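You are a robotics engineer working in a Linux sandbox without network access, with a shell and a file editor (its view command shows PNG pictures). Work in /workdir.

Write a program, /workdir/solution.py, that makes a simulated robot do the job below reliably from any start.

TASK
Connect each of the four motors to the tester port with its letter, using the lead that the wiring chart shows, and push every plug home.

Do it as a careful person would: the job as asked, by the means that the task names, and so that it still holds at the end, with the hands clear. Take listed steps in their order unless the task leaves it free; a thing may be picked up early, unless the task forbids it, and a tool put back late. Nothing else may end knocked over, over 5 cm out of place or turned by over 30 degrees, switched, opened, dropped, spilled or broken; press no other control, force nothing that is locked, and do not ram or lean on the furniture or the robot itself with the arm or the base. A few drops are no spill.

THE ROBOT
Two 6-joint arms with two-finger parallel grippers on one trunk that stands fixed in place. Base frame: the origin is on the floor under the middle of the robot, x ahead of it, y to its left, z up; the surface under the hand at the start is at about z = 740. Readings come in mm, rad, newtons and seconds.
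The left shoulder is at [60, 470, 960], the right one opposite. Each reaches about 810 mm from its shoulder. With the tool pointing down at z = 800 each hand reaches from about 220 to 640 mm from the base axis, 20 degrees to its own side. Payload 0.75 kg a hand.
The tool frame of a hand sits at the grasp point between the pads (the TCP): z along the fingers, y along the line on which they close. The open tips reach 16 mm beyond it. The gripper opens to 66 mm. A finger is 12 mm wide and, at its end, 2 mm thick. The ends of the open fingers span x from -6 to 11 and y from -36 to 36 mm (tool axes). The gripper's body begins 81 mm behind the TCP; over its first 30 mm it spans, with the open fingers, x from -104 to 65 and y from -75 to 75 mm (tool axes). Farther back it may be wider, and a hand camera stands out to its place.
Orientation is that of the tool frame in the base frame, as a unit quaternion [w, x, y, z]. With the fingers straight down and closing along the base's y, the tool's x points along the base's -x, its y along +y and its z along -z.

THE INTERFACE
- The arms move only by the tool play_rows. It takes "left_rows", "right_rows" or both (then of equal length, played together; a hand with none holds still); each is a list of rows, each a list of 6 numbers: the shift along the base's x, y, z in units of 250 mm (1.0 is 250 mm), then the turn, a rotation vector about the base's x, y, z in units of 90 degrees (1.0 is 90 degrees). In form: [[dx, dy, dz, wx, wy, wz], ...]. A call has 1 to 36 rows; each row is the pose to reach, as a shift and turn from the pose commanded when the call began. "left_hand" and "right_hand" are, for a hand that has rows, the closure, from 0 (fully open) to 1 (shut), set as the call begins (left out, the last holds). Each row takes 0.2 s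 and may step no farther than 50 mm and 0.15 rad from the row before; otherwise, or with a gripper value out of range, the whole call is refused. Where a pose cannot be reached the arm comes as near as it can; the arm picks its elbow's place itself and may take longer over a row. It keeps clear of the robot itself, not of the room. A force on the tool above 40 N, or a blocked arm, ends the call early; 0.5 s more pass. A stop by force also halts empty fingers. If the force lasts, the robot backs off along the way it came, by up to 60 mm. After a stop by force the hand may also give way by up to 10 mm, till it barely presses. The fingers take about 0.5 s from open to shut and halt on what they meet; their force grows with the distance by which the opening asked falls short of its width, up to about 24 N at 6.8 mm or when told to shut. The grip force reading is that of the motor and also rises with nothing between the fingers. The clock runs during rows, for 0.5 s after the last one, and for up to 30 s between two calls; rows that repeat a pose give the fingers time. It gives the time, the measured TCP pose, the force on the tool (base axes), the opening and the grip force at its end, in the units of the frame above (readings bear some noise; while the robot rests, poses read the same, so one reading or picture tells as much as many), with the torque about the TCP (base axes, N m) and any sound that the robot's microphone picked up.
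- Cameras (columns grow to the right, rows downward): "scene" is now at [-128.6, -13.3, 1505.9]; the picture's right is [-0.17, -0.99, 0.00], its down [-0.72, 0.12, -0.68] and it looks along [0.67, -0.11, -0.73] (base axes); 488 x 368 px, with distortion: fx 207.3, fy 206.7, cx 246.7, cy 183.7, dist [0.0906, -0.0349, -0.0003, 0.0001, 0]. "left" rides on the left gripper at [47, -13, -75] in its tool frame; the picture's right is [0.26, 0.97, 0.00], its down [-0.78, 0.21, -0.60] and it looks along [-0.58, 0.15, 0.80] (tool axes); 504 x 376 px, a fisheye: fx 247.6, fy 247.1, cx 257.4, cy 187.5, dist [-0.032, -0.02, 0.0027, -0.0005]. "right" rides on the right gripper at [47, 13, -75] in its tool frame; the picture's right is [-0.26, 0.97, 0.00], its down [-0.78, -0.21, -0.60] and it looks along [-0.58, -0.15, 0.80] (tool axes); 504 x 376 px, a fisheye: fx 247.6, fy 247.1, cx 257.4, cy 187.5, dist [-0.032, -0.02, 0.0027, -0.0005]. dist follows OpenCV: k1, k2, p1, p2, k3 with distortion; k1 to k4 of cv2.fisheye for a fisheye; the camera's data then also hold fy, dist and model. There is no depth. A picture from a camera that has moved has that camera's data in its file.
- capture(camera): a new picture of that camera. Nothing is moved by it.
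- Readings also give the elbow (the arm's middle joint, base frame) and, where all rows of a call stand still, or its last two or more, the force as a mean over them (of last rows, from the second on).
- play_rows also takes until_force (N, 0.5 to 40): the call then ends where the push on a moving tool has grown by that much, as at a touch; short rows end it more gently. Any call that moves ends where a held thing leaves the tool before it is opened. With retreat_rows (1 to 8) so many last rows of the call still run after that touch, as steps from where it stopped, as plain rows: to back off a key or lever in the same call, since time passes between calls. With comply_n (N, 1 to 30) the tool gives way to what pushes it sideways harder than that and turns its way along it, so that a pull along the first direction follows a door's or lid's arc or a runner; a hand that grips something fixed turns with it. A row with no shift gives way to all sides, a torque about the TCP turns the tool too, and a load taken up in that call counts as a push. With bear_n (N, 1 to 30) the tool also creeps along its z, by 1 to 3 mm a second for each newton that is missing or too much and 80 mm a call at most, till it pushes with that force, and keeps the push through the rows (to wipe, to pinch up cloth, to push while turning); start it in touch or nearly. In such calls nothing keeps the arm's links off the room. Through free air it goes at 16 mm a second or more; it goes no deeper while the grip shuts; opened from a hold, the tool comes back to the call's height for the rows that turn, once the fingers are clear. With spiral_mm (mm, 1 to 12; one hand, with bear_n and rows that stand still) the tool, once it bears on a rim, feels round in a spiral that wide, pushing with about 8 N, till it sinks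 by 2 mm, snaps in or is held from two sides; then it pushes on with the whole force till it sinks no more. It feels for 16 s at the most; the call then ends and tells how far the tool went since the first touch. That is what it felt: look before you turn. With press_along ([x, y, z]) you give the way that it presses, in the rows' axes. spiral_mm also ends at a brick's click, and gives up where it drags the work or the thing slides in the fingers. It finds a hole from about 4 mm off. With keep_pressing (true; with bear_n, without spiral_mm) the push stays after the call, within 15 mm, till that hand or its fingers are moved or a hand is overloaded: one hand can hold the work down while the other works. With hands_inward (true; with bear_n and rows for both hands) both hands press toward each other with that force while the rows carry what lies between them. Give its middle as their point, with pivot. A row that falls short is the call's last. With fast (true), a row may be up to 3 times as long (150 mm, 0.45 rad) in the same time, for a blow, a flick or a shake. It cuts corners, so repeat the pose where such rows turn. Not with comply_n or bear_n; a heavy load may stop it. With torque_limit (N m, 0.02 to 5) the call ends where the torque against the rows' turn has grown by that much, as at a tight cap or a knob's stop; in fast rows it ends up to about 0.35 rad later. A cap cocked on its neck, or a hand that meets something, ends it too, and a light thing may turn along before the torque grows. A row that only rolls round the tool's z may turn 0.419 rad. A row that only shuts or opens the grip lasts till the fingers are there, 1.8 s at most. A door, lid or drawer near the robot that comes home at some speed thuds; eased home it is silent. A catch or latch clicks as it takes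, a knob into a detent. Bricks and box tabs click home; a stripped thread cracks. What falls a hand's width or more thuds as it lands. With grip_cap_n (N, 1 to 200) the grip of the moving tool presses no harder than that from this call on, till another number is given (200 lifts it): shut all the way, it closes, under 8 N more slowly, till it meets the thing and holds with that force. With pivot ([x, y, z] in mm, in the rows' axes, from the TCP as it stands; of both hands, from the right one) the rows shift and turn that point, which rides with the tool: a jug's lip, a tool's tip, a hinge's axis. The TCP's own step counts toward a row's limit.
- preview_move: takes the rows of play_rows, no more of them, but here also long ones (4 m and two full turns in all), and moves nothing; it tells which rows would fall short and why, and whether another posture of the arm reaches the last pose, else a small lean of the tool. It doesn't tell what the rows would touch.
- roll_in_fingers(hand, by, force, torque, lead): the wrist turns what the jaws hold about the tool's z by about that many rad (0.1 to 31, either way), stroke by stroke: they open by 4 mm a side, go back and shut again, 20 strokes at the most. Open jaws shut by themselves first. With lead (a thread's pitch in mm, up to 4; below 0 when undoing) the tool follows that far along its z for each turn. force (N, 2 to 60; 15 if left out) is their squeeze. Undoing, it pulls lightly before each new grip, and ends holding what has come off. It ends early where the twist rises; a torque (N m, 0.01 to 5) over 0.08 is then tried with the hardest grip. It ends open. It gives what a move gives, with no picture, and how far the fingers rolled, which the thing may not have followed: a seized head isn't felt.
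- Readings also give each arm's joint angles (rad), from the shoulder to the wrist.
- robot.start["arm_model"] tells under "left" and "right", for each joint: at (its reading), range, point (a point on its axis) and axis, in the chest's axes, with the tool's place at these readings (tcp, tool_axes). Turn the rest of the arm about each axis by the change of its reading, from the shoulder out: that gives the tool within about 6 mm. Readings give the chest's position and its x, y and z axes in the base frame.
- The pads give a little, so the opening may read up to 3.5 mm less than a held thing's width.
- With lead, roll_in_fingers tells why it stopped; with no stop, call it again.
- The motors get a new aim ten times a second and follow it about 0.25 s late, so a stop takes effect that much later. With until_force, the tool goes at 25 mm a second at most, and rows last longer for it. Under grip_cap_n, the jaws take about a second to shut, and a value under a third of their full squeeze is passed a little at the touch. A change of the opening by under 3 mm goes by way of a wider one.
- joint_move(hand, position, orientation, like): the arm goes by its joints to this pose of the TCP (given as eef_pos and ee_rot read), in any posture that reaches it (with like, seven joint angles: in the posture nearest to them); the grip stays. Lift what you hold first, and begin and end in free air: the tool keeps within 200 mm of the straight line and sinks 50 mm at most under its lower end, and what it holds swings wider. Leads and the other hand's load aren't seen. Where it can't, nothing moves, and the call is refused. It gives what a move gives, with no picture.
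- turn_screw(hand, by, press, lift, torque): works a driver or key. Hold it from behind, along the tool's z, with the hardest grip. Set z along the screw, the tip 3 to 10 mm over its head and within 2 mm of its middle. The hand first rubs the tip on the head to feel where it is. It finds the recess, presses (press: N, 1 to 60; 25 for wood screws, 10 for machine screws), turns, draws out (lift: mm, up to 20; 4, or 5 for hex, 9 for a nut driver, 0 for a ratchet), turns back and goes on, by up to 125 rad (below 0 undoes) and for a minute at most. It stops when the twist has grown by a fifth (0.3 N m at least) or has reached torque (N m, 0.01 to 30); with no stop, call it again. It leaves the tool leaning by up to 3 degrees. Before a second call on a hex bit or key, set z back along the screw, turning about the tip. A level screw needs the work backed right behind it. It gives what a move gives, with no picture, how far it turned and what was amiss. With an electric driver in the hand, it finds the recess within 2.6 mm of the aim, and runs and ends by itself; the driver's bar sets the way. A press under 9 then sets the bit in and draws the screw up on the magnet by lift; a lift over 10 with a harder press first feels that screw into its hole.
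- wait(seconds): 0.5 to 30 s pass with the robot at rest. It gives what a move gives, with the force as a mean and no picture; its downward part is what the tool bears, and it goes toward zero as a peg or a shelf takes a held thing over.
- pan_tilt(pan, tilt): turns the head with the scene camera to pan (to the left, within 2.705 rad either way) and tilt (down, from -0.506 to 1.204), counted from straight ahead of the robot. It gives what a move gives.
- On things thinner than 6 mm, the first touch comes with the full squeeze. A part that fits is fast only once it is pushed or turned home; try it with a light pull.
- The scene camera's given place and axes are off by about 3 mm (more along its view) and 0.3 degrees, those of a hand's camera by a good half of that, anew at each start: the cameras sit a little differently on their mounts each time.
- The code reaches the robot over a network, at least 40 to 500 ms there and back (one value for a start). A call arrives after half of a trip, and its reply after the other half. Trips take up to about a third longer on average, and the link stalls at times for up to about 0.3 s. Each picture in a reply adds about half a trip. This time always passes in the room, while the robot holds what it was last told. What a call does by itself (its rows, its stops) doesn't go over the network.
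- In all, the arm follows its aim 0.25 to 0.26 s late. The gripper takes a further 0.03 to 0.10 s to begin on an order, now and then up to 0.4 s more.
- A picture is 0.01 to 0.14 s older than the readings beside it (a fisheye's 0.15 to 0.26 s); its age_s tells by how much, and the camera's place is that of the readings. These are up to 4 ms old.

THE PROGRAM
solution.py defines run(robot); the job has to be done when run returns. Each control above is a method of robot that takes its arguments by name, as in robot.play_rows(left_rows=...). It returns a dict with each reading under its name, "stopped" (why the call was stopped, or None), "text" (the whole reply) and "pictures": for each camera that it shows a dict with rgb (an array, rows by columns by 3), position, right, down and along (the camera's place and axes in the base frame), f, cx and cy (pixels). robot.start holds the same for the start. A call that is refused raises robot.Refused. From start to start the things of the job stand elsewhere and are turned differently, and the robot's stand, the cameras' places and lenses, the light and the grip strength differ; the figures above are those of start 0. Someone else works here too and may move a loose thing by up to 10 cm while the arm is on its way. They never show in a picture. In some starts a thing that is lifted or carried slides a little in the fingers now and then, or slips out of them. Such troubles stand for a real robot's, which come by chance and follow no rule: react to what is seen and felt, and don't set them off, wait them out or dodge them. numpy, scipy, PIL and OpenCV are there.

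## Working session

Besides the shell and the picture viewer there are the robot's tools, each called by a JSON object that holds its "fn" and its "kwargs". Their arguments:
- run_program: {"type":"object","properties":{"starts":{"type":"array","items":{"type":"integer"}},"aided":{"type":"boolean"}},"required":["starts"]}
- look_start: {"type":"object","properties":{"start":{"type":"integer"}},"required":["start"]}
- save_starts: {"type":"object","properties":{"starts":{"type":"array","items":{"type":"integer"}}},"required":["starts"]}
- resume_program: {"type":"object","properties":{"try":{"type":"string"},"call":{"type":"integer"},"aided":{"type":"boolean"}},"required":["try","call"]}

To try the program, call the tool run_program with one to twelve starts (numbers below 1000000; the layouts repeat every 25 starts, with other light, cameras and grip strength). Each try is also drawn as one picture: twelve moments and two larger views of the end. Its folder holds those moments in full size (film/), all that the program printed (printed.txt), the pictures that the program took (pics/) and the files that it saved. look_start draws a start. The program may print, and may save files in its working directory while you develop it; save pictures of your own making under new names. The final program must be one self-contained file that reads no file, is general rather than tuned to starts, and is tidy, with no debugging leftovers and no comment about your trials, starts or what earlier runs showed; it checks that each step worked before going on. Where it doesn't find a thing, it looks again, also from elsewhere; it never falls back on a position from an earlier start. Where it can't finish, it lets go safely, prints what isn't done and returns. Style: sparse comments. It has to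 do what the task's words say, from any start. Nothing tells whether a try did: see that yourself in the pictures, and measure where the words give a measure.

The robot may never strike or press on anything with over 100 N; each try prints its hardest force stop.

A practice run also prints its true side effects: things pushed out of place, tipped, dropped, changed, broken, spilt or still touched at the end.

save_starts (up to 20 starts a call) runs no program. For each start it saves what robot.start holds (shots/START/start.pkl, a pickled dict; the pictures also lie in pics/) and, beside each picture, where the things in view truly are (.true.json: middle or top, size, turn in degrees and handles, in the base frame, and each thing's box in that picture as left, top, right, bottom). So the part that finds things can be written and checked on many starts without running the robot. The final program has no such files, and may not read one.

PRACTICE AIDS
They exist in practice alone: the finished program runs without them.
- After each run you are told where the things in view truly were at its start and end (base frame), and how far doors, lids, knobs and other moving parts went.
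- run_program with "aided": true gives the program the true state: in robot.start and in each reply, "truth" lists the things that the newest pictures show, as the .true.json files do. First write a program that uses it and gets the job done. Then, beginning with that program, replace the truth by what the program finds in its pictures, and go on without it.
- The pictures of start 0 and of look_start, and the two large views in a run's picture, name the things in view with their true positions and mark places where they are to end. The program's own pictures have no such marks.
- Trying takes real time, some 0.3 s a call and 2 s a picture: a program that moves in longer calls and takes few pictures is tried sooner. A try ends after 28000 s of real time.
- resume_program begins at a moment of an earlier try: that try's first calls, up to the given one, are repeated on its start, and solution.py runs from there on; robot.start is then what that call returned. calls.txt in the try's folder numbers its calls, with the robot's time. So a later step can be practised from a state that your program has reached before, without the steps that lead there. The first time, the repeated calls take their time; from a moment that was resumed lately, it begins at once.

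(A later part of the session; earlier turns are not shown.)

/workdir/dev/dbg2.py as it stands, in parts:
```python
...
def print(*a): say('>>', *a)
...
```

```bash
cd /workdir; cat src/a_geom.py src/b_view.py src/d_plug.py
```

```text
"""Connects each motor to the tester port with its letter, by the lead that the chart shows."""
from collections import namedtuple
from contextlib import suppress
from itertools import combinations, islice, product

import cv2
import numpy as np
from scipy.optimize import linear_sum_assignment
from scipy.spatial import cKDTree
from scipy.spatial.transform import Rotation

X, Y, Z = np.eye(3)
DEG = np.pi / 180
TABLE = 740.0


class Mishap(Exception):
    """A step did not go as planned."""


def unit(v):
    return np.asarray(v, float) / (np.linalg.norm(v) + 1e-12)


def norm(v):
    return float(np.linalg.norm(v))


def skew(v):
    return np.array([[0, -v[2], v[1]], [v[2], 0, -v[0]], [-v[1], v[0], 0]])


def rot(vector):
    return cv2.Rodrigues(np.asarray(vector, float))[0]


def rotvec(R):
    return Rotation.from_matrix(R).as_rotvec()


def squared_up(R):
    u, _, vt = np.linalg.svd(R)
    return u @ vt


def angle_about(axis, a, b):
    return np.arctan2(axis @ skew(a) @ b, a @ b - (a @ axis) * (b @ axis))


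def corners(low, high):
    return np.array([[x, y, z] for x in (low[0], high[0]) for y in (low[1], high[1])
                     for z in (low[2], high[2])], float)


def lattice(low, high, step):
    axes = [np.linspace(a, b, int(np.ceil((b - a) / step)) + 1) for a, b in zip(low, high)]
    return np.array(list(product(*axes)))


class Pose:
    def __init__(self, p, R=np.eye(3)):
        self.p, self.R = np.array(p, float), np.array(R, float)

    def __matmul__(self, other):
        return Pose(self.p + self.R @ other.p, self.R @ other.R)

    def __call__(self, points):
        return np.asarray(points, float) @ self.R.T + self.p

    def inv(self):
        return Pose(-self.p @ self.R, self.R.T)

    def shifted(self, d):
        return Pose(self.p + d, self.R)

    def nudged(self, twist):
        return Pose(self.p + twist[:3], rot(twist[3:]) @ self.R)

    def minus(self, other):
        return np.r_[self.p - other.p, rotvec(self.R @ other.R.T)]


def robust_fit(residuals, start, covariance, scale=2.0):
    """Fits parameters with a zero-mean prior to outlier-ridden rows of residuals."""
    white = np.linalg.inv(np.linalg.cholesky(covariance))
    step = 1e-3 * np.sqrt(np.diag(covariance))
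    x = np.array(start, float)
    for _ in range(6):
        r = residuals(x)
        size = np.linalg.norm(r, axis=1, keepdims=True)
        weight = 1 / np.sqrt(1 + (size / max(scale, 1.5 * np.median(size))) ** 2)
        J = np.array([((residuals(x + d) - r) * weight).ravel() for d in np.diag(step)]).T / step
        information = J.T @ J + white.T @ white
        change = np.linalg.solve(information, J.T @ (r * weight).ravel() + white.T @ white @ x)
        x -= change
        if change @ information @ change < 0.01:
            break
    return x, np.linalg.inv(information)


# Hue, its spread (degrees) and saturation, with the bench mat taken as grey.
COLOURS = {'red': (2, 13, 0.58), 'yellow': (46, 13, 0.6), 'green': (119, 28, 0.36), 'blue': (221, 28, 0.42),
           'orange': (23, 10, 0.65)}
LEADS = ('red', 'yellow', 'green', 'blue')
CHROMA = np.array([[1, -0.5, -0.5], [0, 0.866, -0.866]], np.float32)


class View:
    """A picture, its lens and the best estimate of the camera's pose."""
    ray_tables = {}

    def __init__(self, picture):
        self.rgb = np.asarray(picture['rgb'], np.float32)
        self.grey = self.rgb.mean(2)
        self.size = np.array(self.grey.shape[::-1])
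        self.f = np.array([picture['f'], picture.get('fy', picture['f'])])
        self.c = np.array([picture['cx'], picture['cy']])
        self.k = np.array(picture['dist'], float)
        self.fisheye = picture['model'] == 'fisheye'
        axes = np.array([picture['right'], picture['down'], picture['along']], float)
        self.read = self.pose = Pose(picture['position'], squared_up(axes.T))
        lens = (*self.f, *self.c, *self.k)
        if lens not in self.ray_tables:
            self.ray_tables[lens] = self.unproject(np.dstack(np.meshgrid(*map(np.arange, self.size))))
        self.rays = self.ray_tables[lens]
        self.open = self.clear = self.rays[..., 2] > (0.56 if self.fisheye else 0)
        self.white = np.full(3, 170, np.float32)
        self.maps = {}

    def pixels(self, P):
        k = self.k
        if self.fisheye:
            r = np.maximum(np.hypot(P[..., 0], P[..., 1]), 1e-9)
            t = np.arctan2(r, P[..., 2])
            gain = t / r * np.polyval([*k[::-1], 1], np.minimum(t, 1.4) ** 2)
            return P[..., :2] * gain[..., None] * self.f + self.c
        m = P[..., :2] / np.maximum(P[..., 2:], 1e-6)
        r2 = np.minimum((m * m).sum(-1, keepdims=True), 2.5)
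        tangential = 2 * m * (m @ k[3:1:-1])[..., None] + r2 * k[3:1:-1]
        return (m * np.polyval([k[4], k[1], k[0], 1], r2) + tangential) * self.f + self.c

    def unproject(self, uv):
        m = (uv - self.c) / self.f
        for _ in range(20):
            t = np.linalg.norm(m, axis=-1, keepdims=True) + 1e-9
            t_ray = t if self.fisheye else np.arctan(t)
            ray = np.concatenate([m / t * np.sin(t_ray), np.cos(t_ray)], -1)
            m = m + 0.8 * (uv - self.pixels(ray)) / self.f
        return ray

    def project(self, points, pose=None):
        pose = pose or self.pose
        return self.pixels((np.asarray(points, float) - pose.p) @ pose.R)

    def on_level(self, uv, z):
        d = self.pose.R @ self.unproject(np.asarray(uv, float))
        return self.pose.p + d * (z - self.pose.p[2]) / min(d[2], -1e-3)

    def sample(self, image, uv):
        maps = np.asarray(uv, np.float32)
        flat = maps.reshape(-1, maps.shape[-2] if maps.ndim > 2 else 1, 2)
        out = cv2.remap(np.asarray(image, np.float32), flat, None, cv2.INTER_LINEAR)
        return out.reshape(maps.shape[:-1] + image.shape[2:])

    def sees(self, points):
        return self.sample(self.clear, self.project(points)) > 0.99

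    def balance(self, points):
        """Takes the white balance from those points of the mat that are in view."""
        values = self.sample(self.rgb, self.project(points))[self.sees(points)]
        values = values[values.max(1) < 252]
        if len(values) > 60:
            light = values.sum(1)
            self.white = np.median(values[light >= np.percentile(light, 40)], 0)
            self.maps = {}
        return len(values) > 60

    def tint(self, colour):
        """Linear in the pixel values, so blur does not shift its edges."""
        hue = COLOURS[colour][0] * DEG
        return (self.rgb / self.white) @ (np.float32([np.cos(hue), np.sin(hue)]) @ CHROMA)

    def share(self, colour):
        """How much of each pixel has this colour, from 0 to 1."""
        if colour not in self.maps:
            n = cv2.GaussianBlur(self.rgb, (0, 0), 0.7) / self.white
            chroma = n @ CHROMA.T
            hue, spread, saturation = COLOURS[colour]
            off = (np.arctan2(chroma[..., 1], chroma[..., 0]) / DEG - hue + 180) % 360 - 180
            strength = np.linalg.norm(chroma, axis=2) / (n.max(2) + 0.15) / saturation
            gate = np.exp(-(off / spread) ** 4)
            self.maps[colour] = (np.clip((strength - 0.15) / 0.7, 0, 1) * gate).astype(np.float32)
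        return self.maps[colour]

    def leads(self):
        """The pixels on and next to any lead."""
        if LEADS not in self.maps:
            self.maps[LEADS] = cv2.dilate(np.uint8(sum(map(self.share, LEADS)) > 0.45), np.ones((5, 5))) > 0
        return self.maps[LEADS]

    def silhouette(self, solids, grow=0, pose=None):
        """The pixels that convex solids, each given by its corners, cover."""
        mask = np.zeros(self.grey.shape, np.uint8)
        for points in solids:
            hull = cv2.convexHull(np.int32(np.clip(self.project(points, pose), -3000, 3000) * 8))
            cv2.fillConvexPoly(mask, hull, 1, shift=3)
            if grow:
                cv2.polylines(mask, [hull], True, 1, 2 * grow, shift=3)
        return mask > 0

    def hide(self, solids, grow=3):
        self.clear = self.clear & ~self.silhouette(solids, grow)


def correlate(image, template, mask):
    """Normalised correlation of a masked template at every place in the image."""
    def slide(a, b):
        return cv2.matchTemplate(a, b.astype(np.float32), cv2.TM_CCORR)
    count = mask.sum()
    centred = (template - template[mask].mean()) * mask
    spread = np.maximum(slide(image * image, mask) - slide(image, mask) ** 2 / count, 0)
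    return slide(image, centred) / np.sqrt((spread + 16 * count) * ((centred ** 2).sum() + 1e-6))


def summit(scores, least):
    """The best place in a map of scores, to a fraction of a pixel from its middle, and its score."""
    i, j = np.unravel_index(scores.argmax(), scores.shape)
    n = scores[max(i - 1, 0):i + 2, max(j - 1, 0):j + 2]
    if scores[i, j] < least or n.shape != (3, 3):
        return None
    mixed = (n[0, 0] + n[2, 2] - n[0, 2] - n[2, 0]) / 4
    curve = np.array([[n[1] @ [1, -2, 1], mixed], [mixed, n[:, 1] @ [1, -2, 1]]])
    if np.linalg.eigvalsh(curve)[1] > -0.003:
        return None
    offset = np.linalg.solve(curve, [(n[1, 0] - n[1, 2]) / 2, (n[0, 1] - n[2, 1]) / 2])
    return np.array([j, i]) - len(scores) // 2 + np.clip(offset, -1, 1), scores[i, j]


def cut(image, low, high):
    """The part of an image between two corners, black beyond its border."""
    shift = np.float32([[1, 0, -low[0]], [0, 1, -low[1]]])
    size = tuple(int(v) for v in np.subtract(high, low))
    return cv2.warpAffine(np.asarray(image, np.float32), shift, size, flags=cv2.INTER_NEAREST)


# A plug's axes: x toward its nose, y across its width, z through its thickness.
BODY_LOW, BODY_HIGH, ROUNDING = np.array([-16.0, -8.1, -5.65]), np.array([7.0, 8.1, 5.65]), 0.5
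NOSE_LOW, NOSE_HIGH = np.array([7.0, -6.2, -2.8]), np.array([15.0, 6.2, 2.8])
BOOT_LOW, BOOT_HIGH = np.array([-23.5, -3.0, -3.0]), np.array([-16.0, 3.0, 3.0])
BODY = corners(BODY_LOW, BODY_HIGH)
NOSE, BOOT = corners(NOSE_LOW, NOSE_HIGH), corners(BOOT_LOW, BOOT_HIGH)
STUB = corners((-36, -1.6, -2.6), (-24, 1.6, 0.6))
SEATED, TOUCHING = Pose(-8.0 * X), Pose(-15.0 * X)


def lying(place, heading, on_edge=False):
    R = rot(Z * heading) @ rot(X * np.pi / 2 * on_edge)
    return Pose((place[0], place[1], TABLE + (8.5 if on_edge else 6.0)), R)


def crosses(eye, points, low, high):
    """Whether the sight lines from the eye to the points pass through a box."""
    d = points - eye + 1e-9
    a, b = (low - eye) / d, (high - eye) / d
    enter, leave = np.minimum(a, b).max(-1), np.maximum(a, b).min(-1)
    return (enter < leave) & (enter < 1) & (leave > 0)


def sketch(view, pose, low, high):
    """Blurred silhouettes of a plug's body, lead, nose and boot in a box of the picture."""
    size = tuple(int(v) for v in high - low)
    labels = np.zeros((size[1] * 3, size[0] * 3), np.uint8)
    parts = sorted(enumerate((BODY, STUB, NOSE, BOOT), 1),
                   key=lambda part: -norm(pose(part[1].mean(0)) - view.pose.p))
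    for label, points in parts:
        uv = (view.project(pose(points)) - low) * 3 + 1
        cv2.fillConvexPoly(labels, cv2.convexHull(np.int32(np.clip(uv, -3000, 3000) * 8)), label, shift=3)
    layers = np.dstack([labels == i for i in (1, 2, 3, 4)]).astype(np.float32)
    return cv2.GaussianBlur(cv2.resize(layers, size, interpolation=cv2.INTER_AREA), (0, 0), 1.1)


def match_plug(view, colour, pose, slack):
    """Slides a plug of this pose by up to slack mm over the picture: best score and shift."""
    scale = view.f[0] / norm(pose.p - view.pose.p)
    uv = view.project(pose(np.vstack([NOSE, BODY, STUB])))
    rim, reach = int(2 + 4 * scale), int(1 + slack * scale)
    low, high = uv.min(0).astype(int) - rim - 1, uv.max(0).astype(int) + rim + 3
    if max(high - low) > 350:
        return 0.0, np.zeros(2)
    shrink = max(1, int(scale))
    layers = sketch(view, pose, low, high)
    solid = np.uint8(layers[..., [0, 2, 3]].sum(2) > 0.3)
    window = np.maximum(cv2.dilate(solid, np.ones((2 * rim + 1,) * 2)), layers[..., 1] > 0.1)
    shape = layers[..., 0] + 0.8 * layers[..., 1]
    seen, share, light = (cut(image, low - reach, high + reach) for image in
                          (view.clear, view.share(colour), view.rgb.min(2) / view.white.min()))

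    def slide(image, kernel):
        return cv2.matchTemplate(image[::shrink, ::shrink], np.float32(kernel[::shrink, ::shrink]), cv2.TM_CCORR)
    share, area = share * seen, (shape[::shrink, ::shrink] ** 2).sum()
    expected = 0.8 * slide(seen, shape ** 2) + 0.2 * area
    score = 2 * slide(share, shape) / (expected + slide(share * share, window) + 1e-6)
    nose, boot = ((slide(np.minimum(light, 1.3) * seen, layers[..., i]) + 1.5) / (slide(seen, layers[..., i]) + 2)
                  for i in (2, 3))
    score *= 0.85 + 0.15 * np.clip(1.5 * (nose - boot), -1, 1)
    _, best, _, at = cv2.minMaxLoc(score)
    return best, np.array(at) * shrink - reach


def find_plugs(view, colour, low, high, edgewise=False):
    """Plugs of a colour that lie on the bench within a rectangle: (score, pose), best first."""
    pitch = 2.0
    xs, ys = (np.arange(a - 30, b + 30, pitch) for a, b in zip(low, high))
    grid = np.dstack([*np.meshgrid(xs, ys), np.full((len(ys), len(xs)), TABLE + 7)])
    top = view.sample(view.share(colour) * view.clear, view.project(grid))
    blob = cv2.GaussianBlur(top, (0, 0), 5 / pitch) - cv2.GaussianBlur(top, (0, 0), 22 / pitch)
    blob *= (grid[..., :2] >= low).all(2) & (grid[..., :2] <= high).all(2)
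    peaks = np.argwhere((blob == cv2.dilate(blob, np.ones((11, 11)))) & (blob > 0.16))
    found = []
    for i, j in sorted(peaks, key=lambda at: -blob[tuple(at)])[:5]:
        def trial(place, heading, on_edge, slack):
            pose = lying(place, heading, on_edge) @ Pose(4.5 * X)
            score, shift = match_plug(view, colour, pose, slack)
            middle = pose(-4.5 * X)
            return score, view.on_level(view.project(middle) + shift, middle[2]), heading, on_edge
        best = max((trial(grid[i, j], h * DEG, False, 9) for h in range(0, 360, 15)), key=lambda t: t[0])
        score, place, heading, on_edge = max(
            (trial(best[1], best[2] + h * DEG, e, 4) for h in range(-12, 13, 4) for e in range(1 + edgewise)),
            key=lambda t: t[0])
        pose = lying(place, heading, on_edge) @ Pose(4.5 * X)
        found.append((score, pose))
    found.sort(key=lambda f: -f[0])
    return [f for n, f in enumerate(found) if all(norm(f[1].p - g[1].p) > 16 for g in found[:n])]


def outline(eye):
    """Points on the outline of a plug's body as seen from the eye, and their outward normals."""
    low, high = BODY_LOW + ROUNDING, BODY_HIGH - ROUNDING
    points, normals = [], []
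    for k in range(3):
        i, j = (k + 1) % 3, (k + 2) % 3
        for a, sa in ((low[i], -1), (high[i], 1)):
            for b, sb in ((low[j], -1), (high[j], 1)):
                if (sa * (eye[i] - a) > 0) != (sb * (eye[j] - b) > 0):
                    p = np.zeros((int(high[k] - low[k]) - 1, 3))
                    p[:, i], p[:, j], p[:, k] = a, b, np.linspace(low[k] + 1, high[k] - 1, len(p))
                    n = unit(np.cross(np.eye(3)[k], p[0] - eye))
                    n *= np.sign(n[i] * sa + n[j] * sb)
                    points.append(p + ROUNDING * n)
                    normals.append(np.tile(n, (len(p), 1)))
    points, normals = np.vstack(points), np.vstack(normals)
    hidden = (crosses(eye, points, NOSE_LOW - [-1, 1, 1], NOSE_HIGH + 1)
              | crosses(eye, points, BOOT_LOW - [15, 1, 1], BOOT_HIGH + [-1, 1, 1]))
    return points[~hidden], normals[~hidden]


def fit_plug(view, colour, prior, spread, start=None, reaches=(7, 4, 3)):
    """Fits a plug's outline; spread is the prior's uncertainty in the plug's axes (mm, degrees).

    Returns the pose and the length of outline, in mm, that agrees with it."""
    tint, share = view.tint(colour), view.share(colour)
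    covariance = np.diag(np.r_[spread[:3], np.multiply(spread[3:], DEG)] ** 2)
    x = (prior.inv() @ (start or prior)).minus(Pose((0, 0, 0)))

    def placed(x):
        return prior @ Pose(x[:3], rot(x[3:]))
    for reach in reaches:
        pose = placed(x)
        points, normals = outline(pose.inv()(view.pose.p))
        uv = view.project(pose(points))
        out = view.project(pose(points + 0.3 * normals)) - uv
        out /= np.linalg.norm(out, axis=1, keepdims=True)
        steps = np.arange(-reach - 2, reach + 2.1, 0.5)
        line = uv[:, None] + steps[:, None] * out[:, None]
        side = out[:, None, ::-1] * [1, -1]
        profile = sum(view.sample(tint, line + s * side) for s in (-1, 0, 1)) / 3
        drop = cv2.GaussianBlur(profile[:, :-4] - profile[:, 4:], (5, 1), 1.2)
        member = view.sample(share, line)
        leaves = cv2.dilate(member[:, :-4] - member[:, 4:], np.ones((1, 7))) > 0.2
        at = np.clip((drop * leaves).argmax(1), 1, drop.shape[1] - 2)
        row = np.arange(len(at))
        a, b, c = (drop[row, at + d] for d in (-1, 0, 1))
        good = (b > 0.03) & (b >= a) & (b >= c) & leaves[row, at]
        for d in (-3, 3):
            good &= view.sample(view.open, line[row, at + 2] + d * out) > 0.99
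        if good.sum() < 12:
            return pose, 0
        edge = uv + out * (steps[at + 2] + 0.25 * (a - c) / np.minimum(a - 2 * b + c, -1e-6))[:, None]
        points, edge, out = points[good], edge[good], out[good]

        def misses(x):
            return ((view.project(placed(x)(points)) - edge) * out).sum(1, keepdims=True) / 0.6
        x, _ = robust_fit(misses, x, covariance, 1.0)
    return placed(x), int((np.abs(misses(x)) < 1.5).sum())
```

```bash
cd /workdir; sed -n 1,75p src/c_rig.py; cat dev/mk.sh dev/dbg2.py; cat dev/sm.py dev/t24.py; ls dev runs | tr '\n' ' '
```

```text
# The test rig, measured from the middle of the row of ports at bench level.
PORT_Y, PORT_Z = (57.0, 19.0, -19.0, -57.0), 35.0
MOTOR_Y, SOCKET_X, SOCKET_Z = (210.2, 128.0, -128.0, -210.2), -27.3, 37.9
LABEL_X, FLAG_Z = -21.4, 90.0
LETTERS = 'XYZE'
Site = namedtuple('Site', 'kind index')
SITES = [Site(kind, i) for kind in ('motor', 'port') for i in range(4)]
GLYPHS = {
    'X': [(25, -50), (0, -10), (-25, -50), (-47, -50), (-13, 3), (-44, 50), (-22, 50), (0, 15),
          (22, 50), (44, 50), (14, 3), (47, -50)],
    'Y': [(10, -9), (10, -50), (-10, -50), (-10, -9), (-46, 50), (-24, 50), (0, 8), (24, 50), (46, 50)],
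    'Z': [(40, -50), (-40, -50), (-40, -35), (14, 34), (-35, 34), (-35, 50), (37, 50), (37, 35),
          (-17, -34), (40, -34)],
    'E': [(-39, -50), (-39, 50), (40, 50), (40, 34), (-18, 34), (-18, 9), (36, 9), (36, -8),
          (-18, -8), (-18, -34), (43, -34), (43, -50)]}
TEXELS = 8


def rectangle(width, height):
    return np.array([(-width, -height), (width, -height), (width, height), (-width, height)]) / 2


def pattern(ground, *outlines):
    """A texture, 40 mm square, whose shade flips inside each of the nested outlines."""
    side = 40 * TEXELS + 1
    image = np.full((4 * side, 4 * side), 255 * ground, np.uint8)
    for i, outline in enumerate(outlines):
        cv2.fillPoly(image, [np.int32((outline + 20) * TEXELS * 4 + 2)], 255 * ((ground + i + 1) % 2))
    return cv2.resize(image, (side, side), interpolation=cv2.INTER_AREA).astype(np.float32) / 255


def glyph(letter, width, height):
    return np.array(GLYPHS[letter]) * [width / 100, height / 100]


def distinctness(scores):
    second, best = np.sort(scores)[-2:]
    return min(best - second, best - 0.6)


def assign(scores):
    """One letter for each row of scores, or none if the reading is in doubt."""
    rows, columns = linear_sum_assignment(scores, maximize=True)
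    sure = sum(np.argmax(scores[i]) == j and distinctness(scores[i]) > 0.1 for i, j in zip(rows, columns))
    return [LETTERS[j] for j in columns] if sure == len(rows) else []


class Mark:
    """A flat light-and-dark pattern on the rig."""

    def __init__(self, kind, index, pose, size, texture):
        self.kind, self.index, self.pose, self.size, self.texture = kind, index, pose, size, texture

    def expect(self, view):
        """Where and how the mark should appear: box corners, picture and mask."""
        eye = self.pose.inv() @ view.pose
        if eye.p[2] < 0.2 * norm(eye.p) or -eye.p @ eye.R[:, 2] < 0.5 * norm(eye.p):
            return None
        uv = view.project(self.pose(np.c_[rectangle(*self.size), np.zeros(4)]))
        low = np.maximum(uv.min(0).astype(int) - 3, 0)
        high = np.minimum(uv.max(0).astype(int) + 5, view.size)
        if min(high - low) < 10:
            return None
        box = np.s_[low[1]:high[1], low[0]:high[0]]
        d = view.rays[box] @ eye.R.T
        slope = (d[..., :2] / np.maximum(-d[..., 2:], 1e-3)).astype(np.float32)
        place = (eye.p[:2] + slope * eye.p[2]).astype(np.float32)
        fine = (cv2.resize(place, None, fx=4, fy=4) + 20) * TEXELS
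        image = cv2.remap(self.texture, fine, None, cv2.INTER_LINEAR, borderMode=cv2.BORDER_REPLICATE)
        image = cv2.GaussianBlur(cv2.resize(image, place.shape[1::-1], interpolation=cv2.INTER_AREA), (0, 0), 1)
        mask = (np.abs(place) < np.array(self.size) / 2).all(2)
        if self.kind == 'foot label':
            mask &= place[..., 1] - 6 * slope[..., 1] < 12
        whole = mask.sum()
        mask &= view.clear[box] & ~view.leads()[box]
#!/bin/bash
# usage: mk.sh [d] [exp file]   (d = with tracing)
cd /workdir; cat src/[a-z]_*.py > solution.py
if [ "$1" = d ]; then cat dev/dbg2.py $2 >> solution.py; fi
python3 -m py_compile solution.py && wc -l solution.py


# ---- development tracing ----
import pickle, time, traceback, sys, types
np.set_printoptions(suppress=True, linewidth=190, precision=1)
LOG = []
class Spy:
    def __init__(s, robot):
        s._r = robot; s.start = robot.start; s.Refused = robot.Refused; s.truth = robot.start.get('truth'); s.n = 0; s.t = 0
        LOG.append(('start', {}, robot.start))
    def __getattr__(s, name):
        def call(**kw):
            r = getattr(s._r, name)(**kw); s.n += 1
            if r.get('truth') is not None: s.truth = r['truth']
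            s.t = r.get('time_s', s.t)
            LOG.append((name, kw, r))
            known = ('time_s', 'left_', 'right_', 'chest', 'head pan', 'left joints', 'right joints', 'taken', 'stops so')
            ex = [l[:200] for l in r.get('text', '').split('\n') if l and not l.startswith(known)]
            if ex and not (name == 'preview_move' and 'short' not in ex[0]): say('  !', name, ex)
            return r
        return call
SPY = None
TRACE = open('trace.txt', 'w')
_print = print
def say(*a): _print(f'[{SPY.n} {SPY.t:.0f}s]', *a, file=TRACE, flush=True)
def print(*a): say('>>', *a)
def hd(p): return np.r_[p.p, heading(p) / DEG].round().astype(int).tolist()
def tp(colour): return [(*map(int, t['centre']), int((t['yaw'] + 270) % 360 - 180), t['tilt']) for t in SPY.truth or [] if t['name'] == colour + ' motor plug']
def df(a, b):
    d = (b.inv() @ a).minus(Pose((0, 0, 0))); return np.r_[d[:3], d[3:] / DEG]
VIEWS = []
def wrap(owner, name, after=None, before=None):
    f = owner[name] if isinstance(owner, dict) else getattr(owner, name)
    def g(*a, **k):
        pre = before(*a, **k) if before else None
        r = f(*a, **k)
        if after: after(r, pre, *a, **k)
        return r
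    owner.__setitem__(name, g) if isinstance(owner, dict) else setattr(owner, name, g)
G = globals()
def _fix(r, pre, arm, view, rig, **k):
    d = arm.pose.minus(pre); say('  fix', arm.side, len(r), np.r_[d[:3], d[3:] / DEG])
    VIEWS.append((len(LOG) - 1, arm.side, view.pose.p, view.pose.R, arm.pose.p, arm.pose.R, arm.opening, view.white))
wrap(Arm, 'fix', _fix, lambda arm, *a, **k: arm.pose)
wrap(Arm, 'find_tips', lambda r, pre, arm, v: say('  tips', r, arm.error[9:12]))
def _ap(r, pre, arm, g, run_up, w):
    q = arm.joints_for(g); u = unit(run_up); out = []
    for name, kw, rep in LOG[pre + 2::2]:
        a = Arm.__new__(Arm); a.side, a.chain, a.error = arm.side, arm.chain, arm.error; a.note(rep); m = a.pose.p - g.p
        out.append(round(norm(m - u * (m @ u)), 1))
    say('  approach', out, arm.pose.p - g.p, 'F', arm.force)
wrap(Arm, 'approach', _ap, lambda *a: SPY.n)
wrap(Arm, 'stay', lambda r, pre, arm, **k: say('  stay', {a: b for a, b in k.items() if a != 'press_along'}, 'opening', arm.opening, 'moved', arm.pose.p - pre.p), lambda arm, **k: arm.pose)
wrap(G, 'find_rig', lambda r, pre, v: say('rig', r and hd(r)))
wrap(G, 'fit_plug', lambda r, pre, v, c, prior, *a, **k: say('  fit', r[1], df(r[0], prior), 'at', r[0].p, tp(c)))
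def _lg(job, arm):
    if job.held and 'snap' in arm.reply.get('heard', ''):
        site = list(job.room.seated)[-1]; mouth = job.rig.mouth(site); say('  NOSE', site.kind, arm.side, (mouth.inv() @ arm.pose @ job.held[1].inv() @ TOUCHING.inv()).p)
        e = arm.error, arm.doubt, arm.fixed_at
        v = job.see(arm); pose, n = fit_plug(v, job.held[0], arm.pose @ job.held[1].inv(), (3, 2, 3, 2, 6, 3))
        say('  SEATED', site.kind, arm.side, df(pose, mouth @ SEATED), n)
        arm.error, arm.doubt, arm.fixed_at = e
wrap(G, 'crowding', lambda r, pre, v, c, p: norm(p.p - v.pose.p) < 190 and say('  crowding', int(r)))
def _bench(r, pre, b, c):
    if not pre: say('  bench', c, [(round(float(p.score), 2), hd(p.pose)) for p in r], tp(c))
wrap(Bench, 'plugs', _bench, lambda b, c: c in b.found)
def _att(job, step):
    keep(job)
    say('STEP', step.colour, 'CABLE' * step.by_cable, hd(step.place), step.grasp.arm.side, step.grasp[1:], step.site and job.name(step.site), step.spot and hd(step.spot))
wrap(Job, 'attempt', None, _att)
_m = sys.modules['solmod'] = types.ModuleType('solmod')
for _k, _c in list(G.items()):
    if isinstance(_c, type) and _c.__module__ == __name__: _c.__module__ = 'solmod'; setattr(_m, _k, _c)
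SAVED = {}
def keep(job):
    SAVED[SPY.n] = pickle.dumps(dict(arms=[{k: v for k, v in a.__dict__.items() if k != 'robot'} for a in job.arms], rig=job.rig.pose, letters=job.rig.letters,
                                     seated=job.room.seated, wiring=job.planner.wiring))
_run = run
def run(robot):
    global SPY
    SPY = Spy(robot); t0 = time.process_time()
    try:
        _run(SPY)
    except Exception:
        say(traceback.format_exc()); _print('CRASH')
    finally:
        say('END cpu', round(time.process_time() - t0))
        pickle.dump(LOG, open('log.pkl', 'wb')); pickle.dump(SAVED, open('state.pkl', 'wb')); pickle.dump(VIEWS, open('views.pkl', 'wb'))
import re,sys,glob
# compact story of each try
for pat in sys.argv[1:]:
  for d in sorted(glob.glob(f'/workdir/runs/{pat}*'),key=lambda d:int(d.split('start')[1])):
    out=[]
    for l in open(d+'/trace.txt'):
        m=re.match(r'\[(\d+) (\d+)s\] (.*)',l)
        if not m:
            if 'Error' in l: out.append(l.strip())
            continue
        n,t,x=m.groups(); x=x.strip()
        if x.startswith('STEP'):
            k=re.match(r'STEP (\w)\w+ (\w*) *\[.*?\] (\w)\w+ \(.*?\) (\w+ ?\w?)',x)
            out.append(f"\n  {n}:{k[1]}{k[3].upper()} {k[2]}{'move' if k[4].startswith('None') else k[4]}")
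        elif 'since the first touch' in x: out.append('+' if 'snap' in x else 'MISS')
        elif x.startswith('>>') and 'home in' not in x and 'chart' not in x: out.append(f'<{n} {x[3:110]}>')
        elif x.startswith('!') and 'preview' not in x and 'out of reach' not in x: out.append(f'!{n} {x[2:90]}')
        elif x.startswith('END'): out.append(f'\n  END {t}s')
    s=' '.join(out); s=re.sub(r'(\+|move) \n ',r'\1',s)
    print(d.split('/')[-1],s)
# montage of survey/any views by call number:  t24.py run out scale cols calls...
exec(open('/workdir/dev/lib.py').read())
run,out,k,cols=sys.argv[1],sys.argv[2],float(sys.argv[3]),int(sys.argv[4])
LOG,views,S,rig=load_run(run)
ims=[]
for n in sys.argv[5:]:
    n=int(n); n=min(views,key=lambda m:abs(m-n)); v=views[n]
    im=big(v,k); im=np.ascontiguousarray(im[::-1,::-1]); cv2.putText(im,f'{n} {v.side}',(4,18),0,0.6,(0,255,255),1); ims.append(im)
while len(ims)%cols: ims.append(np.zeros_like(ims[0]))
cv2.imwrite(out,np.vstack([np.hstack(ims[i:i+cols]) for i in range(0,len(ims),cols)]))
dev: ba0.py ba1.py base.py cam.py col.py dbg.py dbg2.py e1.py e2.py e3.py e4.py e5.py fm.py kin.py lay.py lib.py mk.sh mont.py off.py plot.py rig.py sm.py t1.py t10.py t11.py t12.py t13.py t14.py t15.py t16.py t17.py t18.py t19.py t2.py t20.py t21.py t22.py t23.py t24.py t25.py t26.py t27.py t28.py t29.py t3.py t30.py t4.py t5.py t6.py t7.py t8.py t9.py x1.py x2.py  runs: 002_start1 003_start0 004_start0 005_start0 006_start0 007_start0 007_start3 008_start0 009_start0 009_start3 010_start0 011_start0 012_start0 013_start0 014_start0 015_start12 015_start2 016_start12 017_start12 018_start2 019_start12 020_start2 021_start12 022_start2 023_start12 023_start2 024_start0 024_start1 024_start3 024_start4 024_start5 024_start6 024_start7 024_start8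 025_start2 026_start0 026_start1 026_start3 026_start4 026_start6 026_start7 
```

```bash
cd /workdir; python3 dev/sm.py 026; ls runs/026_start1 runs/026_start1/film | head -40; cat dev/lib.py
```

```text
026_start0 
  26:gR move 43:gR move 59:gL motor Y + 91:gL port Y + 122:yR motor E + 153:yR port E + 177:rL motor X + 208:rL port X MISS + 248:bR motor Z MISS + 283:bR port Z + END 570s
026_start1 
  26:gL motor Y + 51:gL port Y + 81:yR motor E + 105:yL port E + !133 play_rows ['heard: pop'] 
  136:bR motor Z + 161:bL move 183:bL port Z + !203 play_rows ['heard: pop'] 
  207:rL motor X + 234:rL port X + END 482s
026_start3 
  30:gL move 46:gL motor Y + 77:gL port Y + 102:rL motor X + 127:rL port X <136 red lead: the plug has shifted too far in the fingers> 
  145:rR move <170 red lead: the fingers closed to 19.5 mm> 
  176:rR move <185 red lead: the fingers closed to 10.9 mm> 
  191:rL CABLEmove 208:rL port X <218 red lead: the fingers closed to 19.0 mm> 
  225:rL port X <235 red lead: the fingers closed to 19.0 mm> 
  241:rL move <246 red lead: the fingers closed to 0.0 mm> 
  252:rL port X MISS + 298:yR motor E + 327:yR port E + 366:bL move 393:bR motor Z MISS + 433:bR port Z + END 876s
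026_start4 
  26:gL motor Y + 53:gL port Y + 82:yR motor E + 119:yR port E !128 play_rows ['heard: pop'] + 152:rL motor X + 183:rL port X + 225:bL move <955 stopping: no remaining plug can be found or reached> 
  END 538s
026_start6 
  26:gL move 44:gL motor Y + 73:gL port Y + 103:rL motor X + 131:rR move 145:rL port X + 177:yR motor E + 206:yR port E + 239:bR motor Z + 273:bR port Z + END 597s
026_start7 
  26:gL motor Y + 57:gR port Y MISS + 107:yR motor E + 138:yR port E + 171:rL motor X + 203:rR port X + !234 play_rows ['heard: pop'] 
  237:bR motor Z + 265:bR port Z MISS MISS MISS MISS <336 blue lead: the plug did not go into port Z> 
  345:bR port Z + !370 play_rows ['heard: pop'] 
  END 680s
runs/026_start1:
calls.txt
film
film.png
log.pkl
pics
printed.txt
solution.py
state.pkl
trace.txt
views.pkl

runs/026_start1/film:
00_0s.png
01_18s.png
02_43s.png
03_73s.png
04_97s.png
05_130s.png
06_157s.png
07_214s.png
08_262s.png
09_328s.png
10_389s.png
11_482s.png
import glob,pickle,json,time,sys
for _f in sorted(glob.glob('/workdir/src/[a-z]_*.py')): exec(compile(open(_f).read(),_f,'exec'))
np.set_printoptions(suppress=True,linewidth=170,precision=2)
def start(s): return pickle.load(open(f'/workdir/shots/{s}/start.pkl','rb'))
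def truth(s):
    T={}
    for c in ['scene','left','right']:
        for t in json.load(open(f'/workdir/shots/{s}/pics/000_{c}.true.json'))['things']: T[(t['name'],tuple(t['centre']))]=t
    return list(T.values())
def rig_dy(s):
    for t in truth(s):
        if t['name']=='fan bridge': return t['centre'][1]+470
    return {2:50,5:0,15:0,12:-50,1:100}.get(s)
def std_rig(dy):
    r=Rig(Pose((541.7,-11+dy,740)))
    for i in range(4): r.name(Site('port',i),'XYZE'[i]); r.name(Site('motor',i),'YXEZ'[i])
    return r
def draw_plug(im,view,pose,k=1,col=(255,0,255),off=(0,0)):
    for B in (corners(BODY_LOW,BODY_HIGH),NOSE,BOOT):
        uv=((view.project(pose(B))-off+.5)*k-.5)
        cv2.polylines(im,[cv2.convexHull(np.int32(uv*8))],True,col,1,cv2.LINE_AA,3)
def crop(v,c,half=50,k=6,gamma=0.6):
    off=np.int32(c)-half; im=cut(np.float32(255*(v.rgb/255)**gamma),off,off+2*half)
    return np.ascontiguousarray(np.uint8(np.clip(cv2.resize(im,None,fx=k,fy=k,interpolation=cv2.INTER_CUBIC),0,255))[...,::-1]),off

import types
def load_run(run):
    m=sys.modules['solmod']=types.ModuleType('solmod')
    for k,c in list(globals().items()):
        if isinstance(c,type): setattr(m,k,c)
    d=f'/workdir/runs/{run}/'
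    LOG=pickle.load(open(d+'log.pkl','rb')); V=pickle.load(open(d+'views.pkl','rb')); S={k:pickle.loads(v) for k,v in pickle.load(open(d+'state.pkl','rb')).items()}
    s0=S[min(S)]; rig=Rig(s0['rig'])
    for site,l in s0['letters'].items(): rig.name(site,l)
    views={}
    for n,side,cp,cR,tp,tR,op,white in V:
        v=View(LOG[n][2]['pictures'][side]); v.pose=Pose(cp,cR); v.white=white; v.tool=Pose(tp,tR); v.opening=op; v.side=side; v.n=n
        v.hide([v.tool(p) for p in fingers(op)]); views[n]=v
    return LOG,views,S,rig
def big(v,k=2,gamma=0.7):
    return np.ascontiguousarray(np.uint8(np.clip(cv2.resize(np.float32(255*(v.rgb/255)**gamma),None,fx=k,fy=k,interpolation=cv2.INTER_CUBIC),0,255))[...,::-1])
def outl(im,mask,k,col):
    cs,_=cv2.findContours(cv2.resize(np.uint8(mask),None,fx=k,fy=k,interpolation=cv2.INTER_NEAREST),cv2.RETR_LIST,cv2.CHAIN_APPROX_NONE); cv2.drawContours(im,cs,-1,col,1)
```

```bash
cd /workdir; grep -n -E '^\[(12[0-9]|13[0-5]) ' runs/026_start1/trace.txt | cut -c1-220; sed -n 125,136p runs/026_start1/calls.txt | cut -c1-200
```

```text
87:[127 240s]   approach [1.9, 0.6, 0.7, 1.0, 1.3] [0.4 1.2 1. ] F [-3.6  7.4  3.6]
88:[128 249s]   ! play_rows ['the left tool went since the first touch: [-4.6, 0.1, -8.2]', 'heard: snap', 'stopped in row 3 (left hand): it sank and bears again, or is held from two sides; the commanded pose is now the 
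89:[128 249s]   stay {'bear_n': 15, 'spiral_mm': 4} opening 16.0 moved [ -3.1  -1.3 -10.7]
90:[129 250s]   stay {'opening': 26} opening 25.8 moved [ 0.1 -0.2  0.3]
91:[132 253s]   fix left 9 [ 2.1 -0.1 -0.1 -0.3  0.1 -0. ]
92:[132 253s] >> yellow lead: home in port E
93:[133 258s]   ! play_rows ['heard: pop']
94:[134 258s]   fix left 6 [ 0.   0.  -0.8  0.6  0.  -0.6]
95:[135 258s]   fix right 7 [-0.1 -0.1  0.2  0.   0.  -0. ]
96:[135 258s]   bench blue [(0.96, [363, -136, 746, -105]), (0.91, [463, 234, 746, 75])] [(458, 233, 746, 75, 90), (357, -138, 746, -105, 90)]
125 237.7 s play_rows
126 238.5 s play_rows
127 239.5 s play_rows
128 249.1 s play_rows
129 250.5 s play_rows
130 251.3 s joint_move
131 252.7 s play_rows
132 252.8 s capture
133 257.8 s play_rows
134 257.9 s capture
135 258.2 s capture
136 262.4 s preview_move
```

```bash
cd /workdir; python3 dev/t24.py 026_start1 /tmp/c.png 1.5 3 117 132 134 199 202 204; python3 - <<'E'
import cv2,numpy as np
a=cv2.imread('/workdir/runs/026_start1/film/08_262s.png'); print(a.shape)
E
```

```text
(400, 640, 3)
```

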